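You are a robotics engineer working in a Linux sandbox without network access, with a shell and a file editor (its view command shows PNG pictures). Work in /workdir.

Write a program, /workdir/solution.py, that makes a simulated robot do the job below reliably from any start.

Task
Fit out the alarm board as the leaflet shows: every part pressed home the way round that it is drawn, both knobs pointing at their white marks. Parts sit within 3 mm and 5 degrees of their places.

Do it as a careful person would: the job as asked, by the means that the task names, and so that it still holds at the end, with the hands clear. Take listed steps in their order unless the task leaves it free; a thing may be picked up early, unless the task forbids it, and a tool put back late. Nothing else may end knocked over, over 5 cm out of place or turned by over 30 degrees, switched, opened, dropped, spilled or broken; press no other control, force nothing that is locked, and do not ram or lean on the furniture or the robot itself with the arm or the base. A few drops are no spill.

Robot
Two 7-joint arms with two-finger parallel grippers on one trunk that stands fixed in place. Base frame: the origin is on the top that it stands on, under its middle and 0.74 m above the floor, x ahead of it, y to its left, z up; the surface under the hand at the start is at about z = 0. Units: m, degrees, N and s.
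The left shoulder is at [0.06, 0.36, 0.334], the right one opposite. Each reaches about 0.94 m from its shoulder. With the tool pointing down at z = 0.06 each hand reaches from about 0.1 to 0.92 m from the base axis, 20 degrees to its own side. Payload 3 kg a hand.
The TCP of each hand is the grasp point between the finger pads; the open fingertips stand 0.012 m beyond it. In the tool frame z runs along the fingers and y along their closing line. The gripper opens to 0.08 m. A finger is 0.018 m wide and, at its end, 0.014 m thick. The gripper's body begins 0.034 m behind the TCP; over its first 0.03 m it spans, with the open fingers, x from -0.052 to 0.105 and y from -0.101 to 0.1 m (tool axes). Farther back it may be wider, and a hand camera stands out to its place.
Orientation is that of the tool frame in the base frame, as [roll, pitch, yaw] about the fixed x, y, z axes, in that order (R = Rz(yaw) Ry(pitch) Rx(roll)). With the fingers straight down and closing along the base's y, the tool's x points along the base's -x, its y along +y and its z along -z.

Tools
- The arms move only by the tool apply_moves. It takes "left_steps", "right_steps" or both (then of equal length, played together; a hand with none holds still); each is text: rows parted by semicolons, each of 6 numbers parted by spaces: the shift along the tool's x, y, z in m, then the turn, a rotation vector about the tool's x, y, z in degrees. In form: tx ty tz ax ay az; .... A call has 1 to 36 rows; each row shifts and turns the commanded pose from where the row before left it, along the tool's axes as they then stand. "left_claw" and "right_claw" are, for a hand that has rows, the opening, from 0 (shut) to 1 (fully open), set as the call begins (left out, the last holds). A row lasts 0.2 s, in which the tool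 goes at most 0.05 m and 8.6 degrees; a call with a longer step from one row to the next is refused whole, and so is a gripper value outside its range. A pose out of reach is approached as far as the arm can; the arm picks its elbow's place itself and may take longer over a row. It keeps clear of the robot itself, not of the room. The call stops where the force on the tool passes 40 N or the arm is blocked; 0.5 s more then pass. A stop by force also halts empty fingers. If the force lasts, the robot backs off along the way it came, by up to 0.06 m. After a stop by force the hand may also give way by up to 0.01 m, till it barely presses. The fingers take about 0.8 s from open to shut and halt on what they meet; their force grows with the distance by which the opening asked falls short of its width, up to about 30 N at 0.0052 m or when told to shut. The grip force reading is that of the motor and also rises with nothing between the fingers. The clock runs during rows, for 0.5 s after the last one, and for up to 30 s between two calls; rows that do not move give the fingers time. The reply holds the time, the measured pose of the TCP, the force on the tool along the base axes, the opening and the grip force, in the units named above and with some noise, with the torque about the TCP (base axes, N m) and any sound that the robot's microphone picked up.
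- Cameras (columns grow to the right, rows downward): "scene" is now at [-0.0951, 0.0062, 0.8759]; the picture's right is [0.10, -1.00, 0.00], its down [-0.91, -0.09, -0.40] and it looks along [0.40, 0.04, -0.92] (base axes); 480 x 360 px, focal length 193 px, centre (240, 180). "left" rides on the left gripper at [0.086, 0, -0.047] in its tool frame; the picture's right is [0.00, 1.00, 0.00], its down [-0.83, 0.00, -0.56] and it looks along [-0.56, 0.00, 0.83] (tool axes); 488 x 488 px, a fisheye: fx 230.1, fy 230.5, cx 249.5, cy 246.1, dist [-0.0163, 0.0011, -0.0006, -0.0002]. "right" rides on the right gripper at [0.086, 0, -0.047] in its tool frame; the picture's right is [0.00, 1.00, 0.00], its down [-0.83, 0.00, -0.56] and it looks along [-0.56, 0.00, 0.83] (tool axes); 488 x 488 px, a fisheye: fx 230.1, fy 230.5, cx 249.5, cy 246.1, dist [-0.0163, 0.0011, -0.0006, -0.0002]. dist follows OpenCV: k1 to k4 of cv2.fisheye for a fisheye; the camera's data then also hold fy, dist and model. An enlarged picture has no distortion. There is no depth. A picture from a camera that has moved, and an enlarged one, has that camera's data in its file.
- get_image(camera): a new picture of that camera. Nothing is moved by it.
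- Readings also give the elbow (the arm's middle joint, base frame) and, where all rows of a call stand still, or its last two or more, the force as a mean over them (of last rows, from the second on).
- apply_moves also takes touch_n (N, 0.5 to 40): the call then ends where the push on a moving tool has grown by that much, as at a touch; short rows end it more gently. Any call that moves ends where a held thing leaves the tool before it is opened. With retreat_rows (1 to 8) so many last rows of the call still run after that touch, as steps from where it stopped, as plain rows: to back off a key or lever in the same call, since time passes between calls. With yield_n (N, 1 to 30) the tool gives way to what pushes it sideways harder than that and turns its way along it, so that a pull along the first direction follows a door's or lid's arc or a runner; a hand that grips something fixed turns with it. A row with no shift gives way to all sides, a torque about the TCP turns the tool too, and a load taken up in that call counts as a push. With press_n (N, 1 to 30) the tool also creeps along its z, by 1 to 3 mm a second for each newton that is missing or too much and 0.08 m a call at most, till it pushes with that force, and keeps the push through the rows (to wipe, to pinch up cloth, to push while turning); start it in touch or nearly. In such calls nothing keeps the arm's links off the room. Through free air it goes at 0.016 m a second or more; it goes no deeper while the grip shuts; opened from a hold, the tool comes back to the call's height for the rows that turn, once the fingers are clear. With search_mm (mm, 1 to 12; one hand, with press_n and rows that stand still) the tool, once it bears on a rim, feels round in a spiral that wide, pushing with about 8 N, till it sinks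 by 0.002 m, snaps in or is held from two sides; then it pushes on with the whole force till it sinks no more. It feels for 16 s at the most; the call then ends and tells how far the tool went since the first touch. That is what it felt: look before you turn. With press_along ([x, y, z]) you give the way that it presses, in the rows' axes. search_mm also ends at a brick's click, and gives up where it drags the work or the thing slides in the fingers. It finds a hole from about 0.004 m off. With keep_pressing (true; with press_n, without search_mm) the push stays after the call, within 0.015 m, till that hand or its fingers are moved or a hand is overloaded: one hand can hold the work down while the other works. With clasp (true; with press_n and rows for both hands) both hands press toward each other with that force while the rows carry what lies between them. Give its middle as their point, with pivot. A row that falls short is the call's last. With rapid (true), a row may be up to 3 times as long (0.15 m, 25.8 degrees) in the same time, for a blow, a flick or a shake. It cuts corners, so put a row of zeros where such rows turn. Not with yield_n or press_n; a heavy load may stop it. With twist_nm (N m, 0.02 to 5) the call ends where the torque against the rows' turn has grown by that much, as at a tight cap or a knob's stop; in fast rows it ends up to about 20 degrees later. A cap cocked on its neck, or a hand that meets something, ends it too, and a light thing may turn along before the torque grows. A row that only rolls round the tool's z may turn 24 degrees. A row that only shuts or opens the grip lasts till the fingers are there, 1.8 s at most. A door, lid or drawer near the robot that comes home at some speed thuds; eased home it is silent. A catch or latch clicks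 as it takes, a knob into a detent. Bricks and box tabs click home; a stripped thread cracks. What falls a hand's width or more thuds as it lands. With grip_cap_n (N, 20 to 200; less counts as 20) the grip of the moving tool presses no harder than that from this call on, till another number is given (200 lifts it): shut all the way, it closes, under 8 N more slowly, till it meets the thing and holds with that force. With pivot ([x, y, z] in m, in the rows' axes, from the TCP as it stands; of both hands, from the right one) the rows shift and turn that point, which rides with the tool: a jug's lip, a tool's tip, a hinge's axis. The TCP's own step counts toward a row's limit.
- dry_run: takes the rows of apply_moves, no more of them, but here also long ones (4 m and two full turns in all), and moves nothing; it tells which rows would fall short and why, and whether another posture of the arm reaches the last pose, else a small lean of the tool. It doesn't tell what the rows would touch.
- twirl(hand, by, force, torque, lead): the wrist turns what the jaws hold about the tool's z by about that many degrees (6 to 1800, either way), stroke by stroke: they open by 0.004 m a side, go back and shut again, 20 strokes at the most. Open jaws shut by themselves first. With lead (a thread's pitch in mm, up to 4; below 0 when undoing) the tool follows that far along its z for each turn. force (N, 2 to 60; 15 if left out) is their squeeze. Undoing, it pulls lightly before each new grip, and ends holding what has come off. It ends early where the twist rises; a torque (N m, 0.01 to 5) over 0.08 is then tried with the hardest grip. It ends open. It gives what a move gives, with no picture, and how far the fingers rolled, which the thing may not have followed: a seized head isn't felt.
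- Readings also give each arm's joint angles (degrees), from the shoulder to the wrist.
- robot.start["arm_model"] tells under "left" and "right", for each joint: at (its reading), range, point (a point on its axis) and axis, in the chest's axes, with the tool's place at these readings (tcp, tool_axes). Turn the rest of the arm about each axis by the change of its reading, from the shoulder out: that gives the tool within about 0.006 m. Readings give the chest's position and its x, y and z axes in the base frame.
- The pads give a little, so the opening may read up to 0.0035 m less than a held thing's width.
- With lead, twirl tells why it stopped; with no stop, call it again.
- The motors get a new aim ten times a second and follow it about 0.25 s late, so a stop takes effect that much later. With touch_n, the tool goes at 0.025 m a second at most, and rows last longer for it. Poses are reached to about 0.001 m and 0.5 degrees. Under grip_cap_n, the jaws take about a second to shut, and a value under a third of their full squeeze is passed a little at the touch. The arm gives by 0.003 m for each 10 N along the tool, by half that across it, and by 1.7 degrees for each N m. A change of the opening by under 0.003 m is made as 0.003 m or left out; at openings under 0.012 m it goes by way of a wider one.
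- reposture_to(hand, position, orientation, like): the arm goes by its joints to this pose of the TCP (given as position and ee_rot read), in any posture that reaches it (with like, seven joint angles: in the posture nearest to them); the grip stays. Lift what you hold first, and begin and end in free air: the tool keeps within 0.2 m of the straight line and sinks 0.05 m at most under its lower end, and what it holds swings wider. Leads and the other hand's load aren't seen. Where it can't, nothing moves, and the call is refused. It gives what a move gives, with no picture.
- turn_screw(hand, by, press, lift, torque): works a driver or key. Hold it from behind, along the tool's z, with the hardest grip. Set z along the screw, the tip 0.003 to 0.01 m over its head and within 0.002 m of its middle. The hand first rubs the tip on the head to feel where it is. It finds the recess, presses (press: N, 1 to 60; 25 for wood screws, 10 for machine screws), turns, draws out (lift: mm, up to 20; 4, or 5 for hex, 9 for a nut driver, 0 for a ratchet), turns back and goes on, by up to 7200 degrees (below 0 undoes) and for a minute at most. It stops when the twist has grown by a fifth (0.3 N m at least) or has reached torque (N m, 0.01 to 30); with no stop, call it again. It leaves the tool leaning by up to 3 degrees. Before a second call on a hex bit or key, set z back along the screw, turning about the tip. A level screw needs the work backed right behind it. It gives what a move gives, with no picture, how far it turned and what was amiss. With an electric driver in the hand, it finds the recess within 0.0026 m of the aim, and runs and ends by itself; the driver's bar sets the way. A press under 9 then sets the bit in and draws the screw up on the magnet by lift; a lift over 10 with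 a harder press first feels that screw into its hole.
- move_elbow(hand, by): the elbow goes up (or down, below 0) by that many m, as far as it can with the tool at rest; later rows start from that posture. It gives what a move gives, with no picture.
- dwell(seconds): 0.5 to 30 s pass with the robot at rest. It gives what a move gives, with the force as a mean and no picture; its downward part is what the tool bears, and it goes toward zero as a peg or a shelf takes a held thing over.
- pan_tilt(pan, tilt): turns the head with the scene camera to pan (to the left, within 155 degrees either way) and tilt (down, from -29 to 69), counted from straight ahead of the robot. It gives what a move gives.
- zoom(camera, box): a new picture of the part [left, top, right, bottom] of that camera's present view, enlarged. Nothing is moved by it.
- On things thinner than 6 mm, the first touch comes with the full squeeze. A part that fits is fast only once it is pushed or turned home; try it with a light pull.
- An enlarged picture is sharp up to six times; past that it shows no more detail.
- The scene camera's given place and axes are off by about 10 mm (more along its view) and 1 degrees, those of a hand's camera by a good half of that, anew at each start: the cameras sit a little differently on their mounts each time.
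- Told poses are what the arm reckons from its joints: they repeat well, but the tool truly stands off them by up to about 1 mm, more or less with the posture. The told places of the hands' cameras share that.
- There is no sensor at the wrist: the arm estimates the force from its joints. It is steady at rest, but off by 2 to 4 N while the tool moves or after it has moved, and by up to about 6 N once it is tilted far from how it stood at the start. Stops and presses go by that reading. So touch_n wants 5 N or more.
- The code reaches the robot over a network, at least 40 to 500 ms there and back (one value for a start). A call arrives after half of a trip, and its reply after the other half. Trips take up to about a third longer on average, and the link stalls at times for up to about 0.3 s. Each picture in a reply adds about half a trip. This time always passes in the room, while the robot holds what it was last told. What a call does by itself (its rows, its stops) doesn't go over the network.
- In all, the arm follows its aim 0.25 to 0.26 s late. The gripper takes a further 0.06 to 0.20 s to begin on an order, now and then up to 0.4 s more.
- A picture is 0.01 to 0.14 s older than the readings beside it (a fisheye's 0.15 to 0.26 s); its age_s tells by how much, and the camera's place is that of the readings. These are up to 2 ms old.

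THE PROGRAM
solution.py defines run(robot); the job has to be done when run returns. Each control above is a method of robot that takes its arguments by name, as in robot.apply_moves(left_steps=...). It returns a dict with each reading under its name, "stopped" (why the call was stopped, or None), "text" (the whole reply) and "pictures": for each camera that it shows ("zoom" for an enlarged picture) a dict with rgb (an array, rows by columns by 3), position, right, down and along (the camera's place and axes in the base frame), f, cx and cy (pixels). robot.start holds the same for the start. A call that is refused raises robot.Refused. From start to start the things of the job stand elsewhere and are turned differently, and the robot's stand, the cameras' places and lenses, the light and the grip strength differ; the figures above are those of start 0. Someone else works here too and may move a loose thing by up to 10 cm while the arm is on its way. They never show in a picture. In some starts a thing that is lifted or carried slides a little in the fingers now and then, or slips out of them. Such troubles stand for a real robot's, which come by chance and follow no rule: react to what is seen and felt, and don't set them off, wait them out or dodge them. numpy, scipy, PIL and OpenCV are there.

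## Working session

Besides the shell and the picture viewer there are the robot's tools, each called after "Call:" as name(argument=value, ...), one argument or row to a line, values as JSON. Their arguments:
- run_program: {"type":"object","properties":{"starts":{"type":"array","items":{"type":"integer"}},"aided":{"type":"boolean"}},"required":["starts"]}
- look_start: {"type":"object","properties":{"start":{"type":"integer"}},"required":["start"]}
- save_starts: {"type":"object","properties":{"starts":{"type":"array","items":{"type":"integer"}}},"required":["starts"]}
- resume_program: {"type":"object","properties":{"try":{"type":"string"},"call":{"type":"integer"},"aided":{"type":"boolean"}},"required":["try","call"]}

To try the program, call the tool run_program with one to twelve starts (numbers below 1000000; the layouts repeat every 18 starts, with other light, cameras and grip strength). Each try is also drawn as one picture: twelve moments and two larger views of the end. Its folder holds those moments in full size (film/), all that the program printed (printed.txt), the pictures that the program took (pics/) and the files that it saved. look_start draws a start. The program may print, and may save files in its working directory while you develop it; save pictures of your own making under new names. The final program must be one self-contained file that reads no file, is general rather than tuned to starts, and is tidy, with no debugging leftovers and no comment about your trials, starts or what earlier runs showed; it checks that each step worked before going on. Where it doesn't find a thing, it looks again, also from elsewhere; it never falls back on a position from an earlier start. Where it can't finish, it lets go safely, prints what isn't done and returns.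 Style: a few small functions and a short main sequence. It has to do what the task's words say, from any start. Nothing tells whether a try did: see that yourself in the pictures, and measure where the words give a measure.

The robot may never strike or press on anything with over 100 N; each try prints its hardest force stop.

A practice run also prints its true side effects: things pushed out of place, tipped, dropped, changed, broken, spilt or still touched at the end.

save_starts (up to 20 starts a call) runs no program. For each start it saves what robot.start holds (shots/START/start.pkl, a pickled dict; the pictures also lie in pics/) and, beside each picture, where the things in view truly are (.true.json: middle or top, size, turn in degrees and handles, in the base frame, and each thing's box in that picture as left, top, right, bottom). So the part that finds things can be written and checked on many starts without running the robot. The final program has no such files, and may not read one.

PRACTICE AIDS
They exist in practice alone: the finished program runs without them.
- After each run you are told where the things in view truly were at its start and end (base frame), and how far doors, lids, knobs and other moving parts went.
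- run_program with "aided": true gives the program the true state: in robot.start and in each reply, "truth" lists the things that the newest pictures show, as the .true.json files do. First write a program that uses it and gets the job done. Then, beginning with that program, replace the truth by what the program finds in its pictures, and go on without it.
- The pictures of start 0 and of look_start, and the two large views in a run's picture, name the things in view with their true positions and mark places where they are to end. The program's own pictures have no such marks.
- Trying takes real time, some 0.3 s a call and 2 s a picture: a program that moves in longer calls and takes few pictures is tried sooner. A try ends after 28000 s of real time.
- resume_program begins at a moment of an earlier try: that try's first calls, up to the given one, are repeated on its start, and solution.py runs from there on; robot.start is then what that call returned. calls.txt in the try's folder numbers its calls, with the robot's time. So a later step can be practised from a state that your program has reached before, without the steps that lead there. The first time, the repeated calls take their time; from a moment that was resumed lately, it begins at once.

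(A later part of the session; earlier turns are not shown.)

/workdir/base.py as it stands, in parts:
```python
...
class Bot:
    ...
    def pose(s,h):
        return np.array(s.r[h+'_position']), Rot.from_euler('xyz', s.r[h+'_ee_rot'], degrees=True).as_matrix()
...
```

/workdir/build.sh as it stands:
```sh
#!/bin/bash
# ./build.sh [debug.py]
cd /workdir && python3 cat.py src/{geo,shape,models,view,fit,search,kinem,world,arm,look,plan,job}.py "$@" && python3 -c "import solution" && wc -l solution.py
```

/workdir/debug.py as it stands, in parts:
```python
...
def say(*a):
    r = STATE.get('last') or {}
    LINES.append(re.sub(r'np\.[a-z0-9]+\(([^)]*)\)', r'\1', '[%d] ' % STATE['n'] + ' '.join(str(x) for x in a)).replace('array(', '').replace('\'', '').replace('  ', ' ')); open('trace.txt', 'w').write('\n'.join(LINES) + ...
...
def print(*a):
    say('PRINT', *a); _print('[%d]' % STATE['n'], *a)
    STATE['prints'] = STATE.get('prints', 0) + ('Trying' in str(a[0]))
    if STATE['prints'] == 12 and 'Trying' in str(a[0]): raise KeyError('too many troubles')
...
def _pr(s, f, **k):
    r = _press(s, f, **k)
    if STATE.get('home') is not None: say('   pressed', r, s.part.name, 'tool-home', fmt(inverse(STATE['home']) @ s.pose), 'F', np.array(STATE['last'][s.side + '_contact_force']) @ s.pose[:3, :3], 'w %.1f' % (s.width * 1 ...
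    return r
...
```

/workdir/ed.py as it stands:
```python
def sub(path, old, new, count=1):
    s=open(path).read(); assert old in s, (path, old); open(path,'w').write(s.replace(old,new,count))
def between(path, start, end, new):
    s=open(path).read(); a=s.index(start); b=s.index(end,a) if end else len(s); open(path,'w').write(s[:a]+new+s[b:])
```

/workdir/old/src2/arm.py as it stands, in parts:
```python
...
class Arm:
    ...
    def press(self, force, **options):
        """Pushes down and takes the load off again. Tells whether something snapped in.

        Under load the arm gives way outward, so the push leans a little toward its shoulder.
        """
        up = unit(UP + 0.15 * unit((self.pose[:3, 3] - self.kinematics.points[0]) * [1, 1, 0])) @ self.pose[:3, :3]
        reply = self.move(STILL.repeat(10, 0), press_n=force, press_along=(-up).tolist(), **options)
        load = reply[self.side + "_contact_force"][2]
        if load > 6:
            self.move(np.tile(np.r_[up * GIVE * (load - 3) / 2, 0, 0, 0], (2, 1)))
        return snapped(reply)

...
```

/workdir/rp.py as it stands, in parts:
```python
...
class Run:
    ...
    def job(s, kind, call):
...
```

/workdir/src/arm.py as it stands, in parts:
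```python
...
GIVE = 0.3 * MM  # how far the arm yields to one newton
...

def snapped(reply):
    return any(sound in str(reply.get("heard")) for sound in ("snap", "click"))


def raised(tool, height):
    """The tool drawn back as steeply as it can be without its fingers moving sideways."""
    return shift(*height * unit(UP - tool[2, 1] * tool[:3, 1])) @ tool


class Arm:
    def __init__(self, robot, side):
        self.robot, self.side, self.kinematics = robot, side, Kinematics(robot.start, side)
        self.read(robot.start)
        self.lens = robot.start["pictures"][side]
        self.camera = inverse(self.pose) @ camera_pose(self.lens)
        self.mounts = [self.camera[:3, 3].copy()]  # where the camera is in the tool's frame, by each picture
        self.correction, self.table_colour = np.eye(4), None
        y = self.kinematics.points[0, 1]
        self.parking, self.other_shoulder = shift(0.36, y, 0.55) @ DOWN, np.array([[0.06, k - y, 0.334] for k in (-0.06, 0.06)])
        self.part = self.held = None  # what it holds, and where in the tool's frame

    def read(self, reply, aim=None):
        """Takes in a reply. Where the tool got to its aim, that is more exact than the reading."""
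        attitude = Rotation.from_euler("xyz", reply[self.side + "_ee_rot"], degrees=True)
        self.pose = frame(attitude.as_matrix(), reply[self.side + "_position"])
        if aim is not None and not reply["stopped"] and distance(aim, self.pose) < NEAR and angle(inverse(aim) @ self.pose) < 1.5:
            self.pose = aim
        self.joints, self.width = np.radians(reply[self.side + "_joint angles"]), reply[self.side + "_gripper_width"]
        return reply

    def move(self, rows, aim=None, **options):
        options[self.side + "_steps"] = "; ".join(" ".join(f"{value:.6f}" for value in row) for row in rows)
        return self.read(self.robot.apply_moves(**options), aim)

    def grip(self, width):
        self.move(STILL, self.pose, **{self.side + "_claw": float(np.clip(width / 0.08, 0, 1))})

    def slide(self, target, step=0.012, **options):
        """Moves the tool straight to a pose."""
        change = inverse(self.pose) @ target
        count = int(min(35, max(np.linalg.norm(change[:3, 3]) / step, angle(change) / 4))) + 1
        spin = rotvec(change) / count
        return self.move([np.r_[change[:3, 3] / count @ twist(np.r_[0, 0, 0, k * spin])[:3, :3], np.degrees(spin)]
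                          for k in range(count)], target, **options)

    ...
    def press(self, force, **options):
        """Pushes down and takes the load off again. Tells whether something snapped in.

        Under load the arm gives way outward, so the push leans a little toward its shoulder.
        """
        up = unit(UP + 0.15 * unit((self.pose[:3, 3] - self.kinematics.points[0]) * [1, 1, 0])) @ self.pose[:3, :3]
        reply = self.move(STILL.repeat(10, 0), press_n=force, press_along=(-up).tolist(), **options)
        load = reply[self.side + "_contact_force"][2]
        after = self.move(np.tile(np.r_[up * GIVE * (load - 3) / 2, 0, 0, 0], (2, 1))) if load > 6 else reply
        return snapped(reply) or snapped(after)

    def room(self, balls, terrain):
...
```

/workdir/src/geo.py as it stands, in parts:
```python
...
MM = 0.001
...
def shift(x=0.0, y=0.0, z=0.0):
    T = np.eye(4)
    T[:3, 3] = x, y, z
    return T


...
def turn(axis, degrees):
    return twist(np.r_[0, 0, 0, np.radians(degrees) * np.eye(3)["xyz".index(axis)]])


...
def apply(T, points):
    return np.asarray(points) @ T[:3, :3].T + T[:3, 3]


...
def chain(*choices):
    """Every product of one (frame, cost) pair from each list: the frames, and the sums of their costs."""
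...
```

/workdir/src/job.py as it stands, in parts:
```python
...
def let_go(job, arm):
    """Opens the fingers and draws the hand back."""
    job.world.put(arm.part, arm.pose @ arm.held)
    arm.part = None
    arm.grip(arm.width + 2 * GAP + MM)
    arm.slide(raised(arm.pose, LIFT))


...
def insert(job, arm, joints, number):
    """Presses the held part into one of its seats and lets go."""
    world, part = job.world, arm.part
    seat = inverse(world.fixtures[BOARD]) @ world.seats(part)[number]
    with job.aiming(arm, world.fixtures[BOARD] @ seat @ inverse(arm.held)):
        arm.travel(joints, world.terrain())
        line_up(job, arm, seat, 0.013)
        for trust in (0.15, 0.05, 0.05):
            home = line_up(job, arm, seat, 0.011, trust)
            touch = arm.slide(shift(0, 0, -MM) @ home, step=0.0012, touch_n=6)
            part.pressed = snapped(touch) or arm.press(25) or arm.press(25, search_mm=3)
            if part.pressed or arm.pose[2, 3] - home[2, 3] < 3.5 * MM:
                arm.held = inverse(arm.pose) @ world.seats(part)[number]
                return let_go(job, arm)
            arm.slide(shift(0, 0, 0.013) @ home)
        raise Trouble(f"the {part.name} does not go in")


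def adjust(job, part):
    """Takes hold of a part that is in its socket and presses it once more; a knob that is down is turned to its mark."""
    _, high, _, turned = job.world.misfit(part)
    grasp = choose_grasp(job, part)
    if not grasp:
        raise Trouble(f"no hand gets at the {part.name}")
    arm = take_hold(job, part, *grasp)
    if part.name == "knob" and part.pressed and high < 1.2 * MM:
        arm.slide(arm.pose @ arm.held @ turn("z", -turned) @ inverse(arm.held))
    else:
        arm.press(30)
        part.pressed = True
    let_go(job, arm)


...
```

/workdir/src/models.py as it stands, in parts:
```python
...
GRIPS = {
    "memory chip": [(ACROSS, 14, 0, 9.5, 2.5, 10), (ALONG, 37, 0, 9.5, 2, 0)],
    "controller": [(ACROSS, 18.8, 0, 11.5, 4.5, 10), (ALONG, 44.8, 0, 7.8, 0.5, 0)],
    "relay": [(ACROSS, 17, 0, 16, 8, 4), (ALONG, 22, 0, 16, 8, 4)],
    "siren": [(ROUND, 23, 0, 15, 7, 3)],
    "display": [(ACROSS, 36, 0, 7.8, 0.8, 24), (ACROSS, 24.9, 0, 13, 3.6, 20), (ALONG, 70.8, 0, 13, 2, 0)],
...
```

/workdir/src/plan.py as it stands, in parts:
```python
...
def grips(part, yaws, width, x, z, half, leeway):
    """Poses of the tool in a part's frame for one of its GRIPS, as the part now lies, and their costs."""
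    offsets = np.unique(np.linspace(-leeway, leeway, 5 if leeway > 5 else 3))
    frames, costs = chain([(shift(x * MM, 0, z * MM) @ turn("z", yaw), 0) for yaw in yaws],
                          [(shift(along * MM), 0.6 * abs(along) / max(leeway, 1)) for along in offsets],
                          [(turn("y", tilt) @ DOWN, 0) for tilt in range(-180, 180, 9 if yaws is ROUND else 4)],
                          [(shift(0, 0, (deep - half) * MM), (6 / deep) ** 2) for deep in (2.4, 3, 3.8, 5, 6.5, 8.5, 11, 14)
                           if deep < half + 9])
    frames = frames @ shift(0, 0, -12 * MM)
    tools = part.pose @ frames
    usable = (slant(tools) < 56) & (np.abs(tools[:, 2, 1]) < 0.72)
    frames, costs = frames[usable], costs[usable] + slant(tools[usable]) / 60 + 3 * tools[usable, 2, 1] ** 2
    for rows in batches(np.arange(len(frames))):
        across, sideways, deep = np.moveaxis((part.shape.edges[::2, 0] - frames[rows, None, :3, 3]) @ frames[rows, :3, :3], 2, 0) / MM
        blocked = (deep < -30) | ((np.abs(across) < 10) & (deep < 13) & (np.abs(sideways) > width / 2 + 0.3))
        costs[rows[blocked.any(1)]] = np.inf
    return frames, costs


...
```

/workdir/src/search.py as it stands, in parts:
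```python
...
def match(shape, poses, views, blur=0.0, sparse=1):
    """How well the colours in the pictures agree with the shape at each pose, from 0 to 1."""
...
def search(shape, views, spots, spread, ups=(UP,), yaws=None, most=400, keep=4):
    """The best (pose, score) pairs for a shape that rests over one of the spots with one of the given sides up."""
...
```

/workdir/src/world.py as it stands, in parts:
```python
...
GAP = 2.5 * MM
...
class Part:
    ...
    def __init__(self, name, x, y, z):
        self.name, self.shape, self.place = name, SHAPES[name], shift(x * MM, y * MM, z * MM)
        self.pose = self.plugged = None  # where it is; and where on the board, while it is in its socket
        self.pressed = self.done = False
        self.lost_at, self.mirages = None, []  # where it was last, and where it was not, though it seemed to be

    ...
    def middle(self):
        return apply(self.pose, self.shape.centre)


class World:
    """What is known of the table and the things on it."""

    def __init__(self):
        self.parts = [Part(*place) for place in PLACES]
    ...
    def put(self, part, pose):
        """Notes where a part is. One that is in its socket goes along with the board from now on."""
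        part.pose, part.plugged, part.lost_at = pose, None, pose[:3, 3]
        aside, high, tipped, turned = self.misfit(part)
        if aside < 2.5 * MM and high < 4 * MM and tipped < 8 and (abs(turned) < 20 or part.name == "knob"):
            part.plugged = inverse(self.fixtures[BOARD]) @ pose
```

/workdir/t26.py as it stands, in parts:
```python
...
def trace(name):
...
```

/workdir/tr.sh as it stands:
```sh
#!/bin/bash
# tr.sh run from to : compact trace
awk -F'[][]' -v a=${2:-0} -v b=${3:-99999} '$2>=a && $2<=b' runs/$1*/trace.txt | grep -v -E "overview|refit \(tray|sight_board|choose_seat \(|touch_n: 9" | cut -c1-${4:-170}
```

```bash
cd /workdir && rm -rf runs/*/pics; ./tr.sh 025_start19 335 362 220; echo; ./tr.sh 025_start19 625 655 220; echo; ./tr.sh 025_start19 1085 1108 220; echo; ./tr.sh 025_start31 345 364 220; echo; ./tr.sh 025_start32 325 346 220
```

```text
[341] settle (relay, np.True_, [90, 90, 90, 35, 90, 90, 69, 69, 46, 46, 58, 58], [311.6, 460.3, 17.5]), up, [-0.01, 0.01, 1.0], yaw -72.5) 3s
[341] choose_grasp (left, q, [-20., -5., -1., 168., -3., 32., -1.]), tip, [ 0. , 0.4, 17.4]), in-part 16, world 16, w 22.0) 5s
[350] take_hold ([85], width 21.0) 1s
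[353] check_hold (True, [95, 95, 95, 95], [-0.4 -0.5 1. ][ 0.3 0.8 -0.1], w 21.0) 0s
[357] check_hold (True, [93, 93, 94, 93], [ 0.2 0.1 -0.1][ 0.2 -0.4 0.3], w 21.0) 0s
[359] refit (board, [82], [308.9 132.3 -0.2][-0.1 -0.2 93.7]) 0s
[360]  apply_moves {} z 58.4 F [0.0, 1.5, 1.4] stopped in row 4 (left hand): the held thing left the tool; the commanded pose is now the measured one
[360]  arrive off [ 1.1 -0.1 -0.4][-0.  0.4 -0.2] [ 21.  7. 14. 161. 18. 26. 22.]
[360] PRINT Trying again: the left hand did not get through

[625]  apply_moves {press_n: 25} z 41.2 F [-1.3, -7.1, 26.5] snap 
[626]  pressed True motion sensor tool-home [0.9 0.9 0.6][-0.1 -0. -0.3] F [ 2.3  1.5 -11. ] w 20.0
[630] refit (board, [88], [307.7 133.3  0.1][-0.1 -0. 94.6]) 0s
[630] is_home (motion sensor, np.True_, [69], [0.4, 0. , 1.3, 0.5])) 0s
[630] ===== terminal block
[640] settle (terminal block, np.True_, [90, 91, 63, 33, 91, 90, 70, 73, 62, 49, 53, 64], [395.3, -90.5, 13. ]), up, [1.0, -0.0, 0.0], yaw 163.3) 4s
[640] choose_grasp (right, q, [ 20., 25.,  7., 127., 28., 63., 24.]), tip, [ 3.6, -0. , 15.7]), in-part 48, world 42, w 22.0) 0s
[649] take_hold ([93], width 21.0) 1s
[652] check_hold (True, [95, 95, 95, 95], [ 0.5 -0.3 0.4][ 0.2 -0.1 0.2], w 21.0) 0s
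[652] choose_seat None 0s
[652] choose_rest ([ 38.,  14.,  8., 141.,  -3.,  61., -179.]), [ 296.7, -113. ,  32.2]), slant 36, up 12) 1s
[653]  reposture_to {} z 82.9 F [-0.1, -0.7, -0.3] stopped (right hand): the held thing left the tool; the commanded pose is now the measured one
[653] PRINT Trying again: the right arm was stopped on its way

[1085]  pressed True yellow key tool-home [ 0.1 -0.8 -0. ][ 0.1 0.2 -0.3] F [ 2.1 -1.1 -6.6] w 14.8
[1089] refit (board, [87], [307. 130.7 -0.5][-0.2 -0. 93.7]) 0s
[1089] is_home (yellow key, np.True_, [92], [ 0.1, -0.1, 0.2, -0. ])) 0s
[1089] ===== green key
[1099] settle (green key, np.True_, [88, 88, 88, 88, 88, 88, 88, 88, 87, 87, 87, 87], [ 200.3, -144.2,  6.2]), up, [-0.0, 0.0, 1.0], yaw -154.4) 2s
[1099] choose_grasp (left, q, [ 51., 25., 22., 131., -22., 27., -64.]), tip, [5. , 0. , 4.5]), in-part 0, world 0, w 16.0) 1s
[1106]  arrive off [ 0.3 0.6 -5.4][-0.1 -0.1 0.1] [ 53. 33. 18. 129. -28. 22. -60.]
[1106] take_hold TROUBLE the left hand did not get through
[1106] PRINT Trying again: the left hand did not get through

[347] refit (board, [86], [386.5 42.  -0.3][-0.3 -0.1 89. ]) 0s
[347] is_home (display, np.True_, [87], [ 0.2, 0.4, 0.7, -0.3])) 0s
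[347] ===== smoke sensor
[355] settle (smoke sensor, np.True_, [80, 80, 21, 22, 80, 42, 42, 19, 39, 48, 50, 24], [ 382. , -157.6,  15.9]), up, [0.0, 0.0, 1.0], yaw 38.4) 4s
[355] choose_grasp (right, q, [ 30.,  6.,  2., 160., -1., 14.,  9.]), tip, [-5. , -0. , 10.7]), in-part 0, world 0, w 20.0) 1s
[362]  arrive off [0.3 0.6 0.5][0.1 0.3 0.1] [ 33. 18. -1. 158. -2.  4. 10.]
[362] take_hold TROUBLE the right hand did not get through
[362] PRINT Trying again: the right hand did not get through

[329] settle (smoke sensor, np.True_, [87, 87, 19, 18, 87, 48, 48, 26, 52, 52, 19, 42], [ 425.1, -355.2,  18.2]), up, [0.0, -0.0, 1.0], yaw -90.4) 5s
[329] settle (motion sensor, np.True_, [75, 75, 35, 34, 75, 35, 21, 29, 21, 18, 23, 21], [ 404.4, -302. ,  19.2]), up, [0.01, -0.0, 1.0], yaw -66.9) 5s
[329] choose_grasp (right, q, [ 5.,  4., -3., 162.,  0., 14., 62.]), tip, [-5. , 0. , 10.7]), in-part 0, world 0, w 20.0) 4s
[343] take_hold ([90], width 18.4) 1s
[344]  apply_moves {} z 79.1 F [0.0, 0.2, -1.9] stopped in row 5 (right hand): the held thing left the tool; the commanded pose is now the measured one
[344]  arrive off [-1.8 0.2 4.7][-0.1 -0.3 -0.2] [ 3.  5. -2. 162. -0. 13. 62.]
[344] PRINT Trying again: the right hand did not get through
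```

```bash
cd /workdir && grep -E "^\[(1106)\]" runs/025_start19/trace.txt | cut -c1-250;  grep -E "^\[(362)\]" runs/025_start31/trace.txt | cut -c1-250; ./tr.sh 025_start19 1107 1150 200 | grep -v find_parts; echo; ./tr.sh 025_start19 720 800 200; for r in runs/025*; do echo $r $(grep -c "choose_rest" $r/trace.txt) $(grep -c "search_mm" $r/trace.txt) $(grep -c "is_home (.*False" $r/trace.txt) $(grep -c "=====" $r/trace.txt) $(grep -c REFUSED $r/trace.txt); done
```

```text
[1106]  apply_moves {touch_n: 9} z 22.0 F [-1.7, 1.9, 0.0] stopped in row 8 (left hand): the force on the tool changed by as much as was asked; the commanded pose now lies on the rows line
[1106]  arrive off [ 0.3 0.6 -5.4][-0.1 -0.1 0.1] [ 53. 33. 18. 129. -28. 22. -60.]
[1106] take_hold TROUBLE the left hand did not get through
[1106] PRINT Trying again: the left hand did not get through
[362]  apply_moves {touch_n: 9} z 26.6 F [-0.1, -0.2, 4.2] stopped in row 8 (right hand): the force on the tool changed by as much as was asked; the commanded pose now lies on the rows lin
[362]  arrive off [0.3 0.6 0.5][0.1 0.3 0.1] [ 33. 18. -1. 158. -2.  4. 10.]
[362] take_hold TROUBLE the right hand did not get through
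[362] PRINT Trying again: the right hand did not get through
[1122] refit (board, [87], [307.3 132.3 -0.1][-0. -0. 94.1]) 0s
[1122] ===== green key
[1134] settle (green key, np.True_, [83, 83, 83, 65, 81, 81, 81, 81, 83, 83, 83, 83], [ 200.4, -144.3,  6.2]), up, [-0.0, -0.0, 1.0], yaw -154.6) 2s
[1134] choose_grasp (left, q, [ 53., 24., 19., 133.,  0., 23., 96.]), tip, [ 5.2, -0. , 4.5]), in-part 8, world 8, w 16.0) 1s
[1143] take_hold ([95], width 15.3) 1s
[1146] check_hold (True, [93, 92, 93, 93], [-0.1 -0.  0.1][-0.1 -0.  0.4], w 15.3) 0s

[722] take_hold ([96], width 21.0) 1s
[725] check_hold (True, [97, 97, 97, 97], [ 0.1 -0.2 0.5][-0.1 1.4 0.3], w 21.0) 0s
[725] choose_seat None 0s
[725] choose_rest ([ -23.,  4.,  7., 156., -12.,  53., -186.]), [320.7, 459.8, 33.8]), slant 33, up 8) 1s
[730] check_hold (True, [97, 97, 97, 97], [0. 0.2 0. ][-0. -0.1 0.1], w 21.0) 0s
[732]  apply_moves {touch_n: 5} z 33.6 F [0.8, 1.1, 4.0] 
[734] ===== terminal block
[745] settle (terminal block, np.True_, [91, 78, 27, 24, 91, 78, 56, 66, 48, 55, 31, 37], [312. , 459.5, 17.4]), up, [-0.0, -0.01, 1.0], yaw -0.4) 4s
[745] choose_grasp (right, q, [ 57., 75., 34., 46., -32., 47., -9.]), tip, [-0. , -0.5, 17.4]), in-part 20, world 20, w 16.0) 10s
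[760] take_hold ([91], width 15.0) 1s
[763] check_hold (True, [85, 85, 86, 86], [-0.5 -0.2 0.5][ 0.1 -0.2 0.1], w 15.0) 0s
[767] check_hold (True, [87, 86, 87, 87], [ 0. -0.2 0.2][0.1 0. 0.1], w 15.0) 0s
[769] refit (board, [93], [308. 133.4 -0.1][-0.  0. 94.6]) 0s
[772] check_hold (True, [86, 85, 86, 85], [-0. -0.1 0. ][-0.1 0.1 0.1], w 15.0) 0s
[774] refit (board, [90], [307.7 133.4 -0.2][-0. -0. 94.6]) 0s
[776]  apply_moves {touch_n: 6} z 50.3 F [0.6, -1.6, 0.5] stopped in row 7 (right hand): the force on the tool changed by as much as was asked; the commanded pose now lies on the rows lin
[777]  apply_moves {press_n: 25} z 44.5 F [-3.5, -7.6, 27.1] snap 
[778]  pressed True terminal block tool-home [-1.  0.4 -0.1][0.3 0.3 0.2] F [ -6.6  4. -12.2] w 15.0
[782] refit (board, [94], [307.9 133.2 -0. ][ 0. -0. 94.5]) 0s
[782] is_home (terminal block, np.True_, [93], [0. , 0.1, 0.4, 0.1])) 0s
[782] ===== knob
[792] settle (knob, np.False_, [1, 1, 0, 0, 0, 0, 0, 0, 0, 1], [267.4, 318. , 12.3]), up, [-0.12, -0.08, 0.99], yaw 5.1) 1s
[798] settle (knob, np.False_, [1, 1, 0, 0, 0, 0, 0, 1, 1, 0], [267.4, 318. , 12.3]), up, [-0.12, -0.08, 0.99], yaw 5.1) 2s
[798] PRINT Trying again: the knob is not where it was
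runs/025_start16 3 0 4 20 0
runs/025_start19 7 4 3 27 0
runs/025_start20 4 2 4 21 0
runs/025_start23 5 4 8 28 0
runs/025_start25 2 2 10 22 0
runs/025_start26 2 2 2 18 0
runs/025_start27 3 2 18 28 1
runs/025_start28 3 6 6 21 0
runs/025_start29 3 2 2 20 0
runs/025_start30 4 4 1 22 0
runs/025_start31 2 4 4 21 0
runs/025_start32 2 1 1 18 0
```

```bash
cd /workdir && grep -E "is_home|=====|REFUSED|pressed " runs/025_start27/trace.txt | cut -c1-150 | grep -B2 -A0 -E "False_|REFUSED" | grep -v "^--" | head -60; echo; grep -E "is_home" runs/025_start25/trace.txt runs/025_start23/trace.txt runs/025_start28/trace.txt | grep False | cut -c10-150
```

```text
[165] ===== relay
[207] ===== relay
[230]  REFUSED reposture_to it found no way there; nothing moved [0.4048808859124427, 0.1017093287851451, 0.140266109037827]
[369] ===== display
[378] is_home (display, False, [89], [ 0.3, 2.1, 4.9, -0.5])) 0s
[392] is_home (display, np.False_, [85], [0.3, 2.3, 4.2, 0.6])) 0s
[392] ===== display
[401] is_home (display, np.False_, [88], [0.2, 2. , 4.6, 0.7])) 0s
[415] is_home (display, np.False_, [86], [0.1, 2.1, 4. , 0.7])) 0s
[415] ===== display
[424] is_home (display, np.False_, [89], [0.2, 1.9, 4.3, 0.7])) 0s
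[438] is_home (display, np.False_, [86], [0.2, 1.7, 3.9, 0.6])) 0s
[438] ===== display
[447] is_home (display, np.False_, [89], [0.2, 1.9, 4.2, 0.7])) 0s
[461] is_home (display, np.False_, [86], [0.1, 1.8, 3.5, 0.7])) 0s
[461] ===== display
[470] is_home (display, np.False_, [88], [0.1, 1.7, 3.8, 0.7])) 0s
[484] is_home (display, np.False_, [87], [0.1, 1.5, 3.1, 0.6])) 0s
[484] ===== display
[493] is_home (display, np.False_, [90], [0.2, 1.4, 3.2, 0.8])) 0s
[507] is_home (display, np.False_, [86], [0.5, 1.7, 2.5, 0.8])) 0s
[507] ===== display
[516] is_home (display, np.False_, [90], [0.2, 1.3, 2.9, 0.9])) 0s
[530] is_home (display, np.False_, [86], [0.5, 1.6, 2.3, 0.8])) 0s
[706] ===== knob
[747]  pressed True knob tool-home [0.7 1.5 2.3][-0.  0.4 0.1] F [ 1. -4.4 -4. ] w 19.2
[751] is_home (knob, np.False_, [88], [ 0.2, -0.2, 0.8, -2.3])) 0s
[761] ===== knob
[799]  pressed True knob tool-home [2. 1.2 1.9][ 0.3 -0.1 0.2] F [ 1.9 -3.1 -5.5] w 19.2
[803] is_home (knob, np.False_, [80], [ 0.2, -0. , 0.6, 3.4])) 0s
[803] ===== knob
[814] is_home (knob, np.False_, [87], [0.1, 0. , 0.3, 5.3])) 0s

start25/trace.txt:[299] is_home (relay, np.False_, [93], [ 0.4, 0.6, 3.2, -0.3])) 0s
start25/trace.txt:[607] is_home (knob, np.False_, [88], [ 0. , -0.2, 0.6, -4.3])) 0s
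start25/trace.txt:[616] is_home (knob, np.False_, [87], [ 0.2, -0.1, 0.3, -4. ])) 0s
start25/trace.txt:[630] is_home (knob, np.False_, [87], [ 0.3, 0. , 1.1, -3. ])) 0s
start25/trace.txt:[639] is_home (knob, np.False_, [87], [ 0.1, -0.1, 0.2, -2.3])) 0s
start25/trace.txt:[653] is_home (knob, np.False_, [87], [ 0.2, -0.2, 1. , -2.6])) 0s
start25/trace.txt:[663] is_home (knob, np.False_, [86], [ 0.1, -0.1, 0.5, -2. ])) 0s
start25/trace.txt:[677] is_home (knob, np.False_, [87], [ 0.1, -0.3, 1. , -2.1])) 0s
start25/trace.txt:[686] is_home (knob, np.False_, [86], [ 0.2, -0.3, 0.4, -2.1])) 0s
start25/trace.txt:[836] is_home (knob, np.False_, [91], [ 0. , -0. , 0.4, -2.3])) 0s
start23/trace.txt:[115] is_home (memory chip, False, [95], [ 0.2, 1.3, 2.2, -0.1])) 0s
start23/trace.txt:[124] is_home (memory chip, False, [95], [ 0.1, 1.5, 2.2, -0.2])) 0s
start23/trace.txt:[179] is_home (controller, False, [66], [ 0.5, 2.6, 5.4, -0.4])) 0s
start23/trace.txt:[365] is_home (display, False, [84], [ 0.6, 3.9, 9.3, -0.3])) 0s
start23/trace.txt:[632] is_home (knob, np.False_, [90], [ 0.1, -0.1, 0.7, 2.6])) 0s
start23/trace.txt:[644] is_home (knob, np.False_, [86], [ 0.1, -0. , 0.5, 3.6])) 0s
start23/trace.txt:[698] is_home (knob, np.False_, [86], [ 0.1, -0. , 0.8, 5.7])) 0s
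start23/trace.txt:[707] is_home (knob, np.False_, [88], [ 0.1, -0.1, 0.5, 6.3])) 0s
start28/trace.txt:[518] is_home (terminal block, False, [95], [0.1, 1.3, 0.7, 0.2])) 0s
start28/trace.txt:[530] is_home (terminal block, False, [89], [0.1, 1.3, 0.3, 0.4])) 0s
start28/trace.txt:[591] is_home (knob, False, [89], [ 0.1, 0.7, 0.8, -0.6])) 0s
start28/trace.txt:[602] is_home (knob, False, [86], [ 0.3, 1.3, 0.2, -1.5])) 0s
start28/trace.txt:[749] is_home (yellow key, False, [95], [ 0.1, 1. , 0.5, -0.3])) 0s
start28/trace.txt:[761] is_home (yellow key, False, [92], [ 0.2, 0.9, 0.1, -0.5])) 0s
```

```bash
cd /workdir && ./tr.sh 025_start27 340 560 190 | grep -v -E "refit|check_hold|=====" | head -70
```

```text
[346] take_hold ([82], width 24.2) 1s
[362]  apply_moves {touch_n: 6} z 42.6 F [-1.6, -0.2, 2.2] stopped in row 8 (right hand): the force on the tool changed by as much as was asked; the commanded pose now lies on the rows lin
[363]  apply_moves {press_n: 25} z 36.7 F [-0.1, -3.4, 24.1] 
[364]  pressed False display tool-home [ 1.3 0.3 -0.3][ 0.2 -0.1 -0. ] F [ 1.9 -0.6 -10.1] w 24.2
[365]  apply_moves {press_n: 25, search_mm: 3} z 36.7 F [-1.4, 0.1, 0.8] stopped in row 10 (right hand): it sank and bears again, or is held from two sides; the commanded pose is now the mea
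[365]  pressed False display tool-home [ 4.2 1.9 -0.3][ 0.3 -0.4 0.7] F [-1.2 0.7 -0.8] w 24.2
[369] is_home (display, False, [88], [ 0.4, 2.1, 4.9, -0.6])) 0s
[378] settle (display, np.True_, [88, 88, 80, 28, 88, 80, 16, 16, 11, 13, 34, 34], [245.2, 97. , 25.3]), up, [-0.08, -0.0, 1.0], yaw -32.2) 7s
[378] is_home (display, False, [89], [ 0.3, 2.1, 4.9, -0.5])) 0s
[378] choose_grasp (right, q, [ 51., 17., 13., 139.,  3., 24., -87.]), tip, [20. , -0. , 10.1]), in-part 0, world 5, w 24.9) 2s
[386] take_hold ([89], width 24.2) 0s
[387]  apply_moves {press_n: 30} z 37.5 F [-5.3, -6.4, 31.7] 
[392] is_home (display, np.False_, [85], [0.3, 2.3, 4.2, 0.6])) 0s
[401] settle (display, np.True_, [88, 88, 79, 24, 88, 79, 18, 18, 14, 14, 15, 15], [245.2, 96.9, 24.9]), up, [-0.08, -0.01, 1.0], yaw -30.9) 6s
[401] is_home (display, np.False_, [88], [0.2, 2. , 4.6, 0.7])) 0s
[401] choose_grasp (right, q, [ 53., 17., 12., 139.,  3., 25., -88.]), tip, [20. , -0. , 10.1]), in-part 0, world 5, w 24.9) 2s
[409] take_hold ([89], width 24.2) 0s
[410]  apply_moves {press_n: 30} z 37.1 F [-5.6, -9.0, 30.7] 
[415] is_home (display, np.False_, [86], [0.1, 2.1, 4. , 0.7])) 0s
[424] settle (display, np.True_, [89, 89, 80, 26, 89, 80, 18, 17, 13, 14, 14, 13], [245.3, 97. , 25.1]), up, [-0.07, -0.01, 1.0], yaw -30.9) 7s
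[424] is_home (display, np.False_, [89], [0.2, 1.9, 4.3, 0.7])) 0s
[424] choose_grasp (right, q, [ 52., 17., 13., 139.,  2., 25., -87.]), tip, [20. , -0. , 10.1]), in-part 0, world 4, w 24.9) 2s
[432] take_hold ([88], width 24.0) 0s
[433]  apply_moves {press_n: 30} z 37.9 F [-6.9, -4.3, 30.2] 
[438] is_home (display, np.False_, [86], [0.2, 1.7, 3.9, 0.6])) 0s
[447] settle (display, np.True_, [89, 89, 80, 25, 89, 80, 17, 18, 13, 14, 14, 14], [244.7, 96.7, 24.9]), up, [-0.07, -0.01, 1.0], yaw -30.8) 7s
[447] is_home (display, np.False_, [89], [0.2, 1.9, 4.2, 0.7])) 0s
[447] choose_grasp (right, q, [ 52., 17., 12., 139.,  2., 25., -87.]), tip, [20. , -0. , 10.1]), in-part 0, world 4, w 24.9) 2s
[455] take_hold ([88], width 24.0) 0s
[456]  apply_moves {press_n: 30} z 37.9 F [-6.0, -7.0, 33.1] 
[457]  apply_moves {} z 37.9 F [-2.1, 2.6, 0.0] stopped in row 2 (right hand): the force on the tool passed its limit at 40 N (the readings are from after the stop); the commande
[461] is_home (display, np.False_, [86], [0.1, 1.8, 3.5, 0.7])) 0s
[470] settle (display, np.True_, [88, 88, 79, 26, 88, 79, 18, 18, 14, 15, 14, 12], [244.9, 96.8, 24.8]), up, [-0.06, -0.01, 1.0], yaw -30.7) 7s
[470] is_home (display, np.False_, [88], [0.1, 1.7, 3.8, 0.7])) 0s
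[470] choose_grasp (right, q, [ 52., 17., 12., 139.,  1., 25., -86.]), tip, [20. , -0. , 10.1]), in-part 0, world 4, w 24.9) 2s
[478] take_hold ([88], width 24.0) 0s
[479]  apply_moves {press_n: 30} z 38.2 F [-5.0, -9.8, 31.7] 
[484] is_home (display, np.False_, [87], [0.1, 1.5, 3.1, 0.6])) 0s
[493] settle (display, np.True_, [90, 90, 81, 28, 90, 81, 17, 17, 13, 13, 16, 16], [244.5, 96.9, 24.5]), up, [-0.05, -0.01, 1.0], yaw -30.7) 8s
[493] is_home (display, np.False_, [90], [0.2, 1.4, 3.2, 0.8])) 0s
[493] choose_grasp (right, q, [ 52., 17., 12., 139., -0., 25., -85.]), tip, [20. , -0. , 10.1]), in-part 0, world 3, w 24.9) 2s
[501] take_hold ([88], width 24.2) 0s
[502]  apply_moves {press_n: 30} z 37.6 F [-5.6, -8.4, 32.9] 
[503]  apply_moves {} z 37.3 F [-4.1, -3.5, 12.4] snap 
[507] is_home (display, np.False_, [86], [0.5, 1.7, 2.5, 0.8])) 0s
[516] settle (display, np.True_, [90, 90, 81, 30, 90, 81, 16, 16, 13, 14, 15, 16], [244.5, 96.9, 24.4]), up, [-0.05, -0.01, 1.0], yaw -30.5) 8s
[516] is_home (display, np.False_, [90], [0.2, 1.3, 2.9, 0.9])) 0s
[516] choose_grasp (right, q, [ 54., 17., 11., 139., -0., 25., -85.]), tip, [20. , -0. , 10.1]), in-part 0, world 3, w 24.9) 2s
[524] take_hold ([88], width 24.2) 1s
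[525]  apply_moves {press_n: 30} z 36.7 F [-5.7, -9.5, 32.2] 
[530] is_home (display, np.False_, [86], [0.5, 1.6, 2.3, 0.8])) 0s
[539] settle (display, np.True_, [90, 90, 81, 30, 90, 81, 17, 17, 11, 12, 12, 12], [244.6, 96.8, 24.1]), up, [-0.04, -0.0, 1.0], yaw -30.5) 8s
[539] is_home (display, np.True_, [91], [0.2, 1.2, 2.6, 0.8])) 0s
[549] settle (smoke sensor, np.True_, [81, 81, 14, 13, 81, 47, 47, 56, 13, 14, 38, 16], [ 400.7, -226.5,  16.6]), up, [-0.0, 0.01, 1.0], yaw -156.0) 5s
[549] settle (motion sensor, np.True_, [74, 42, 46, 45, 74, 34, 44, 24, 32, 20, 14, 15], [ 424.7, -174.1,  19.3]), up, [0.01, 0.01, 1.0], yaw -90.0) 4s
[549] choose_grasp (right, q, [ 20.,  5.,  1., 161., -2., 14., 14.]), tip, [-5. , 0. , 10.7]), in-part 0, world 0, w 20.0) 1s
[558] take_hold ([80], width 18.7) 1s
```

```bash
cd /workdir && cat > stat1.py <<'E'
import re,glob,sys,collections
import numpy as np
rows=collections.defaultdict(list)
for f in sorted(sum((glob.glob('runs/%s*/trace.txt'%p) for p in sys.argv[1:]),[])):
    part=None; g=None; pressed=[]
    for l in open(f):
        m=re.match(r'\[\d+\] ===== (.*)',l)
        if m: part=m.group(1); g=None; pressed=[]
        m=re.search(r'choose_grasp .*tip, \[(.*?)\]\), in-part (\d+), world (\d+), w ([\d.]+)',l)
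        if m: g=([float(x) for x in m.group(1).split(',')],int(m.group(2)),float(m.group(4)))
        m=re.search(r'pressed (True|False)',l)
        if m: pressed.append(m.group(1)[0])
        m=re.search(r'is_home \((.*?), (\S+), \[.*?\], \[(.*?)\]',l)
        if m and g and pressed:
            rows[part].append((f[5:-10],g,''.join(pressed),[float(x) for x in m.group(3).split(',')])); g=None
for p,r in rows.items():
    if p in('knob',): continue
    print(p,len(r),'offs',collections.Counter(round(np.hypot(*x[1][0][:2])) for x in r).most_common(5))
    for x in r:
        if x[2] not in('T',) or x[3][1]>1.0 or x[3][2]>2.2: print('    ',*x)
E
python3 stat1.py 023 024 025
```

```text
memory chip 27 offs [(0, 23), (10, 2), (5, 2)]
     023_start10 ([-0.0, 0.0, 8.2], 0, 14.0) FT [0.1, 0.8, 1.6, 0.2]
     023_start9 ([-0.0, -0.0, 8.5], 0, 37.0) T [0.2, 1.1, 1.6, 0.3]
     025_start16 ([5.0, 0.0, 8.2], 0, 14.0) T [0.2, 0.9, 2.6, -0.1]
     025_start23 ([-0.0, 0.0, 8.2], 0, 14.0) FF [0.2, 1.3, 2.2, -0.1]
     025_start28 ([-0.0, 0.0, 8.2], 0, 14.0) T [0.2, 0.5, 2.6, -0.0]
     025_start31 ([-0.0, 0.0, 8.2], 0, 14.0) T [0.3, 0.4, 3.2, -0.6]
controller 28 offs [(0, 27), (5, 1)]
     023_start10 ([-0.0, 0.0, 9.5], 0, 18.8) FT [0.1, -0.0, 0.5, 0.2]
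     023_start8 ([0.0, 0.0, 9.5], 0, 18.8) FT [0.1, 0.4, 1.2, -0.6]
     024_start17 ([0.0, 0.0, 9.5], 0, 18.8) FT [0.2, -0.4, 0.9, 0.0]
     024_start19 ([0.0, 0.0, 9.5], 0, 18.8) FT [0.3, -0.1, 1.3, 1.2]
     025_start19 ([0.0, 0.0, 9.5], 0, 18.8) FFFT [0.2, 0.0, 0.6, 0.8]
     025_start20 ([0.0, 0.0, 9.5], 0, 18.8) FT [0.0, -0.3, 0.7, -0.4]
     025_start23 ([-0.0, 0.0, 9.5], 0, 18.8) FF [0.5, 2.6, 5.4, -0.4]
     025_start23 ([-0.0, 0.0, 9.5], 0, 18.8) FT [0.2, 0.2, 1.8, 0.2]
     025_start28 ([-0.0, 0.0, 9.5], 0, 18.8) FT [0.4, -0.0, 2.1, -0.7]
relay 27 offs [(0, 26), (4, 1)]
     023_start7 ([-0.0, 0.0, 13.0], 0, 17.0) FT [0.0, -0.0, 1.0, 0.2]
     024_start24 ([0.0, 0.0, 13.0], 0, 17.0) FT [0.2, 0.0, 0.2, -0.3]
     025_start25 ([0.0, 0.0, 13.0], 0, 17.0) T [0.4, 0.6, 3.2, -0.3]
     025_start31 ([0.0, 0.0, 13.0], 0, 17.0) FT [0.1, 0.1, 1.2, -0.6]
siren 27 offs [(0, 25), (1, 2)]
     023_start10 ([0.0, 0.0, 11.0], 0, 23.0) FT [0.3, 0.1, 0.5, 0.0]
     023_start11 ([0.0, -0.0, 11.0], 0, 23.0) FT [0.2, 0.1, 0.3, 0.0]
     023_start12 ([-0.0, 0.0, 11.0], 0, 23.0) FT [0.1, 0.2, 0.5, 0.0]
     023_start7 ([0.0, 0.0, 11.0], 0, 23.0) FT [0.1, 0.2, 0.5, 0.0]
     023_start9 ([-0.0, 0.0, 11.0], 0, 23.0) FT [0.2, 0.2, 0.5, 0.0]
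     024_start14 ([-0.0, 0.0, 11.0], 0, 23.0) FT [0.1, 0.1, 0.4, 0.0]
     024_start22 ([-0.0, -0.0, 11.0], 0, 23.0) FT [0.1, 0.1, 0.5, 0.0]
     024_start24 ([-0.0, 0.0, 11.0], 0, 23.0) FT [0.1, 0.2, 0.6, 0.0]
     025_start25 ([-0.0, 0.0, 11.0], 0, 23.0) FT [0.2, 0.3, 0.6, 0.0]
     025_start26 ([-0.2, 0.6, 11.0], 9, 23.0) FT [0.1, -0.0, 0.2, 0.0]
     025_start27 ([0.0, 0.0, 11.0], 0, 23.0) FT [0.1, 0.2, 0.5, 0.0]
     025_start28 ([0.0, 0.0, 11.0], 0, 23.0) FT [0.1, 0.2, 0.4, 0.0]
     025_start29 ([0.0, -0.0, 11.0], 0, 23.0) FT [0.0, 0.2, 0.3, 0.0]
     025_start30 ([0.0, 0.0, 11.0], 0, 23.0) FT [0.1, 0.3, 0.6, 0.0]
display 28 offs [(0, 21), (20, 6), (10, 1)]
     023_start8 ([0.0, 0.0, 11.6], 0, 24.9) FT [0.2, -0.0, 0.5, 0.5]
     024_start15 ([20.0, -0.0, 10.1], 0, 24.9) FF [0.3, 1.6, 4.1, 0.1]
     024_start17 ([0.0, 0.0, 11.6], 0, 24.9) FT [0.2, -0.2, 0.3, -0.0]
     025_start23 ([-0.0, 0.0, 11.6], 0, 24.9) FF [0.6, 3.9, 9.3, -0.3]
     025_start27 ([20.0, -0.0, 10.1], 0, 24.9) FF [0.4, 2.1, 4.9, -0.6]
smoke sensor 27 offs [(5, 26), (1, 1)]
     024_start15 ([-5.0, -0.0, 10.7], 0, 20.0) FT [0.3, 0.3, 0.3, -0.2]
     024_start17 ([-4.8, -0.1, 11.5], 9, 20.0) FT [0.2, 0.2, 0.4, 0.2]
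     025_start25 ([-5.0, -0.0, 10.7], 0, 20.0) FT [0.1, 0.2, 0.0, 0.1]
     025_start30 ([-5.0, 0.0, 10.7], 0, 20.0) FT [0.1, 0.2, 0.2, 0.3]
     025_start32 ([-5.0, 0.0, 10.7], 0, 20.0) FT [0.1, 0.4, 0.1, 1.1]
motion sensor 27 offs [(4, 17), (0, 9), (3, 1)]
     024_start24 ([-4.0, -0.0, 15.2], 0, 21.0) T [0.5, 0.3, 2.3, -0.2]
     025_start28 ([0.0, 0.0, 2.1], 0, 25.0) FT [0.2, 0.0, 0.9, 1.1]
terminal block 27 offs [(0, 26), (1, 1)]
     023_start8 ([-0.0, -0.2, 15.5], 20, 16.0) FT [0.2, 0.6, 0.6, -0.4]
     024_start24 ([0.0, 0.2, 13.0], 4, 16.0) FT [0.1, 0.1, 0.3, -0.1]
     025_start28 ([0.0, 0.0, 10.0], 0, 22.0) FF [0.1, 1.3, 0.7, 0.2]
     025_start29 ([-0.0, -0.6, 13.1], 12, 16.0) FF [0.1, 1.8, 0.3, -1.1]
     025_start30 ([-0.0, -0.0, 13.0], 0, 16.0) FT [0.2, 0.1, 0.7, 0.7]
     025_start31 ([-0.0, -0.0, 13.0], 0, 16.0) FT [0.1, 0.0, 0.3, -0.2]
red key 24 offs [(0, 21), (5, 3)]
     023_start10 ([-0.0, -0.0, 2.5], 0, 16.0) T [0.1, 1.2, 0.4, -0.1]
     023_start8 ([0.0, 0.0, 6.0], 20, 16.0) FF [0.0, -0.6, 0.6, -0.6]
     024_start22 ([-0.0, -0.0, 2.5], 0, 16.0) FT [0.0, 0.0, 0.0, 0.0]
     025_start26 ([-0.5, 0.0, 4.6], 20, 16.0) FT [0.0, -0.2, 0.6, 0.1]
     025_start31 ([-0.0, -0.0, 2.5], 0, 16.0) FT [0.0, -0.2, 0.4, -0.3]
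yellow key 23 offs [(0, 15), (5, 6), (6, 1), (4, 1)]
     025_start20 ([0.0, 0.1, 4.5], 4, 16.0) FT [0.1, -0.1, 0.6, -1.0]
     025_start28 ([-4.5, 0.0, 4.6], 20, 16.0) FF [0.1, 1.0, 0.5, -0.3]
green key 21 offs [(0, 14), (5, 6), (4, 1)]
     025_start19 ([5.2, -0.0, 4.5], 8, 16.0) FT [0.0, -0.2, 0.2, -0.1]
     025_start30 ([0.0, 0.2, 7.2], 8, 16.0) FT [0.0, -0.2, 0.5, 0.3]
```

```bash
cd /workdir && cat > stat2.py <<'E'
import re,glob,sys,collections
snd=collections.Counter()
for f in sorted(sum((glob.glob('runs/%s*/trace.txt'%p) for p in sys.argv[1:]),[])):
    part=None; n=collections.Counter(); 
    for l in open(f):
        m=re.match(r'\[\d+\] ===== (.*)',l)
        if m: part=m.group(1); n[part]+=0
        m=re.search(r'\] +(apply_moves|reposture_to|dwell) (\{.*?\}) z \S+ F \[.*?\] ([a-z, ]*?) ?(stopped|$)',l)
        if m and m.group(3).strip():
            snd[m.group(3).strip(), m.group(2)]+=1
            if 'snap' in m.group(3): n[part]+=1
    odd={p:k for p,k in n.items() if k!=(2 if p=='knob' else 1)}
    if odd: print(f[5:-10],odd)
print(snd)
E
python3 stat2.py 021 023 024 025
```

```text
021_start7 {'memory chip': 0, 'siren': 0}
021_start8 {'red key': 0}
024_start19 {'yellow key': 0}
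Counter({('snap', '{press_n: 25}'): 313, ('snap', '{press_n: 25, search_mm: 3}'): 56, ('snap', '{}'): 24, ('snap', '{touch_n: 6}'): 12, ('snap', '{press_n: 30}'): 8, ('pop', '{}'): 1})
```

```bash
cd /workdir && python3 - <<'E'
from ed import *
p='src/arm.py'
between(p,'def snapped(reply):','def raised','')
sub(p,'''        self.read(robot.start)
''','''        self.part = self.held = None  # what it holds, and where in the tool's frame
        self.read(robot.start)
''')
sub(p,'''for k in (-0.06, 0.06)])
        self.part = self.held = None  # what it holds, and where in the tool's frame
''','''for k in (-0.06, 0.06)])
''')
sub(p,'''reply[self.side + "_gripper_width"]
        return reply
''','''reply[self.side + "_gripper_width"]
        if self.part and any(sound in str(reply.get("heard")) for sound in ("snap", "click")):
            self.part.snapped = True
        return reply
''')
sub(p,'''"""Pushes down and takes the load off again. Tells whether something snapped in.''','''"""Pushes down and takes the load off again.''')
sub(p,'''        after = self.move(np.tile(np.r_[up * GIVE * (load - 3) / 2, 0, 0, 0], (2, 1))) if load > 6 else reply
        return snapped(reply) or snapped(after)
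''','''        if load > 6:
            self.move(np.tile(np.r_[up * GIVE * (load - 3) / 2, 0, 0, 0], (2, 1)))
''')
p='src/world.py'
sub(p,'''        self.pressed = self.done = False
''','''        self.snapped, self.presses, self.done = False, 0, False  # whether it was heard to snap in, and how often it was helped
''')
sub(p,'''        return apply(self.pose, self.shape.centre)

''','''        return apply(self.pose, self.shape.centre)

    @property
    def pressed(self):
        return self.snapped or self.presses > 2

''')
p='src/job.py'
sub(p,'''    job.world.put(arm.part, arm.pose @ arm.held)
    arm.part = None
    arm.grip(arm.width + 2 * GAP + MM)
''','''    job.world.put(arm.part, arm.pose @ arm.held)
    arm.grip(arm.width + 2 * GAP + MM)
    arm.part = None
''')
sub(p,'''    world, part = job.world, arm.part
    seat = inverse''','''    world, part = job.world, arm.part
    part.snapped, part.presses = False, 0
    seat = inverse''')
sub(p,'''            touch = arm.slide(shift(0, 0, -MM) @ home, step=0.0012, touch_n=6)
            part.pressed = snapped(touch) or arm.press(25) or arm.press(25, search_mm=3)
            if part.pressed or arm.pose[2, 3] - home[2, 3] < 3.5 * MM:
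''','''            arm.slide(shift(0, 0, -MM) @ home, step=0.0012, touch_n=6)
            if not part.snapped:
                arm.press(25)
            if not part.snapped:
                arm.press(28, search_mm=3)
            if part.snapped or arm.pose[2, 3] - home[2, 3] < 3.5 * MM:
''')
sub(p,'''        arm.press(30)
        part.pressed = True
''','''        arm.press(30)
        part.presses += 1
''')
p='src/plan.py'
sub(p,'''    """Poses of the tool in a part's frame for one of its GRIPS, as the part now lies, and their costs."""
    offsets = np.unique(np.linspace(-leeway, leeway, 5 if leeway > 5 else 3))
    frames, costs = chain([(shift(x * MM, 0, z * MM) @ turn("z", yaw), 0) for yaw in yaws],
                          [(shift(along * MM), 0.6 * abs(along) / max(leeway, 1)) for along in offsets],
''','''    """Poses of the tool in a part's frame for one of its GRIPS, as the part now lies, and their costs.

    A part is best held in the middle; one that sits askew in its socket, toward its high end.
    """
    offsets = np.unique(np.linspace(-leeway, leeway, 5 if leeway > 5 else 3))
    rise = np.zeros(3) if part.plugged is None else 1.5 * part.pose[2, :3]
    frames, costs = chain([(shift(x * MM, 0, z * MM) @ turn("z", yaw) @ shift(along * MM),
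                            0.6 * abs(along) / max(leeway, 1) + (along / 12) ** 2 - along * rise @ turn("z", yaw)[:3, 0])
                           for yaw in yaws for along in offsets],
''')
p='debug.py'
sub(p,"say('   pressed', r, s.part.name","say('   pressed', s.part.snapped, s.part.name")
E
grep -n "pressed" src/*.py psim.py bench.py; awk 'length>120' src/*.py | wc -l; awk 'length>130' src/*.py | wc -l; python3 -m black --version; python3 -m pyflakes --version; python3 -m ruff --version
```

```text
src/job.py:175:    if part.name == "knob" and part.pressed and high < 1.2 * MM:
src/job.py:199:    """Whether views show a part, which has been pressed, in its seat."""
src/job.py:207:    return part.pressed and share > 0.5 and aside < 1.5 * MM and high < 1.2 * MM and tipped < 3 and abs(turned) < (2 if part.name == "knob" else 4)
src/world.py:99:    def pressed(self):
62
18
python3.13: No module named black
python3.13: No module named pyflakes
python3.13: No module named ruff
```

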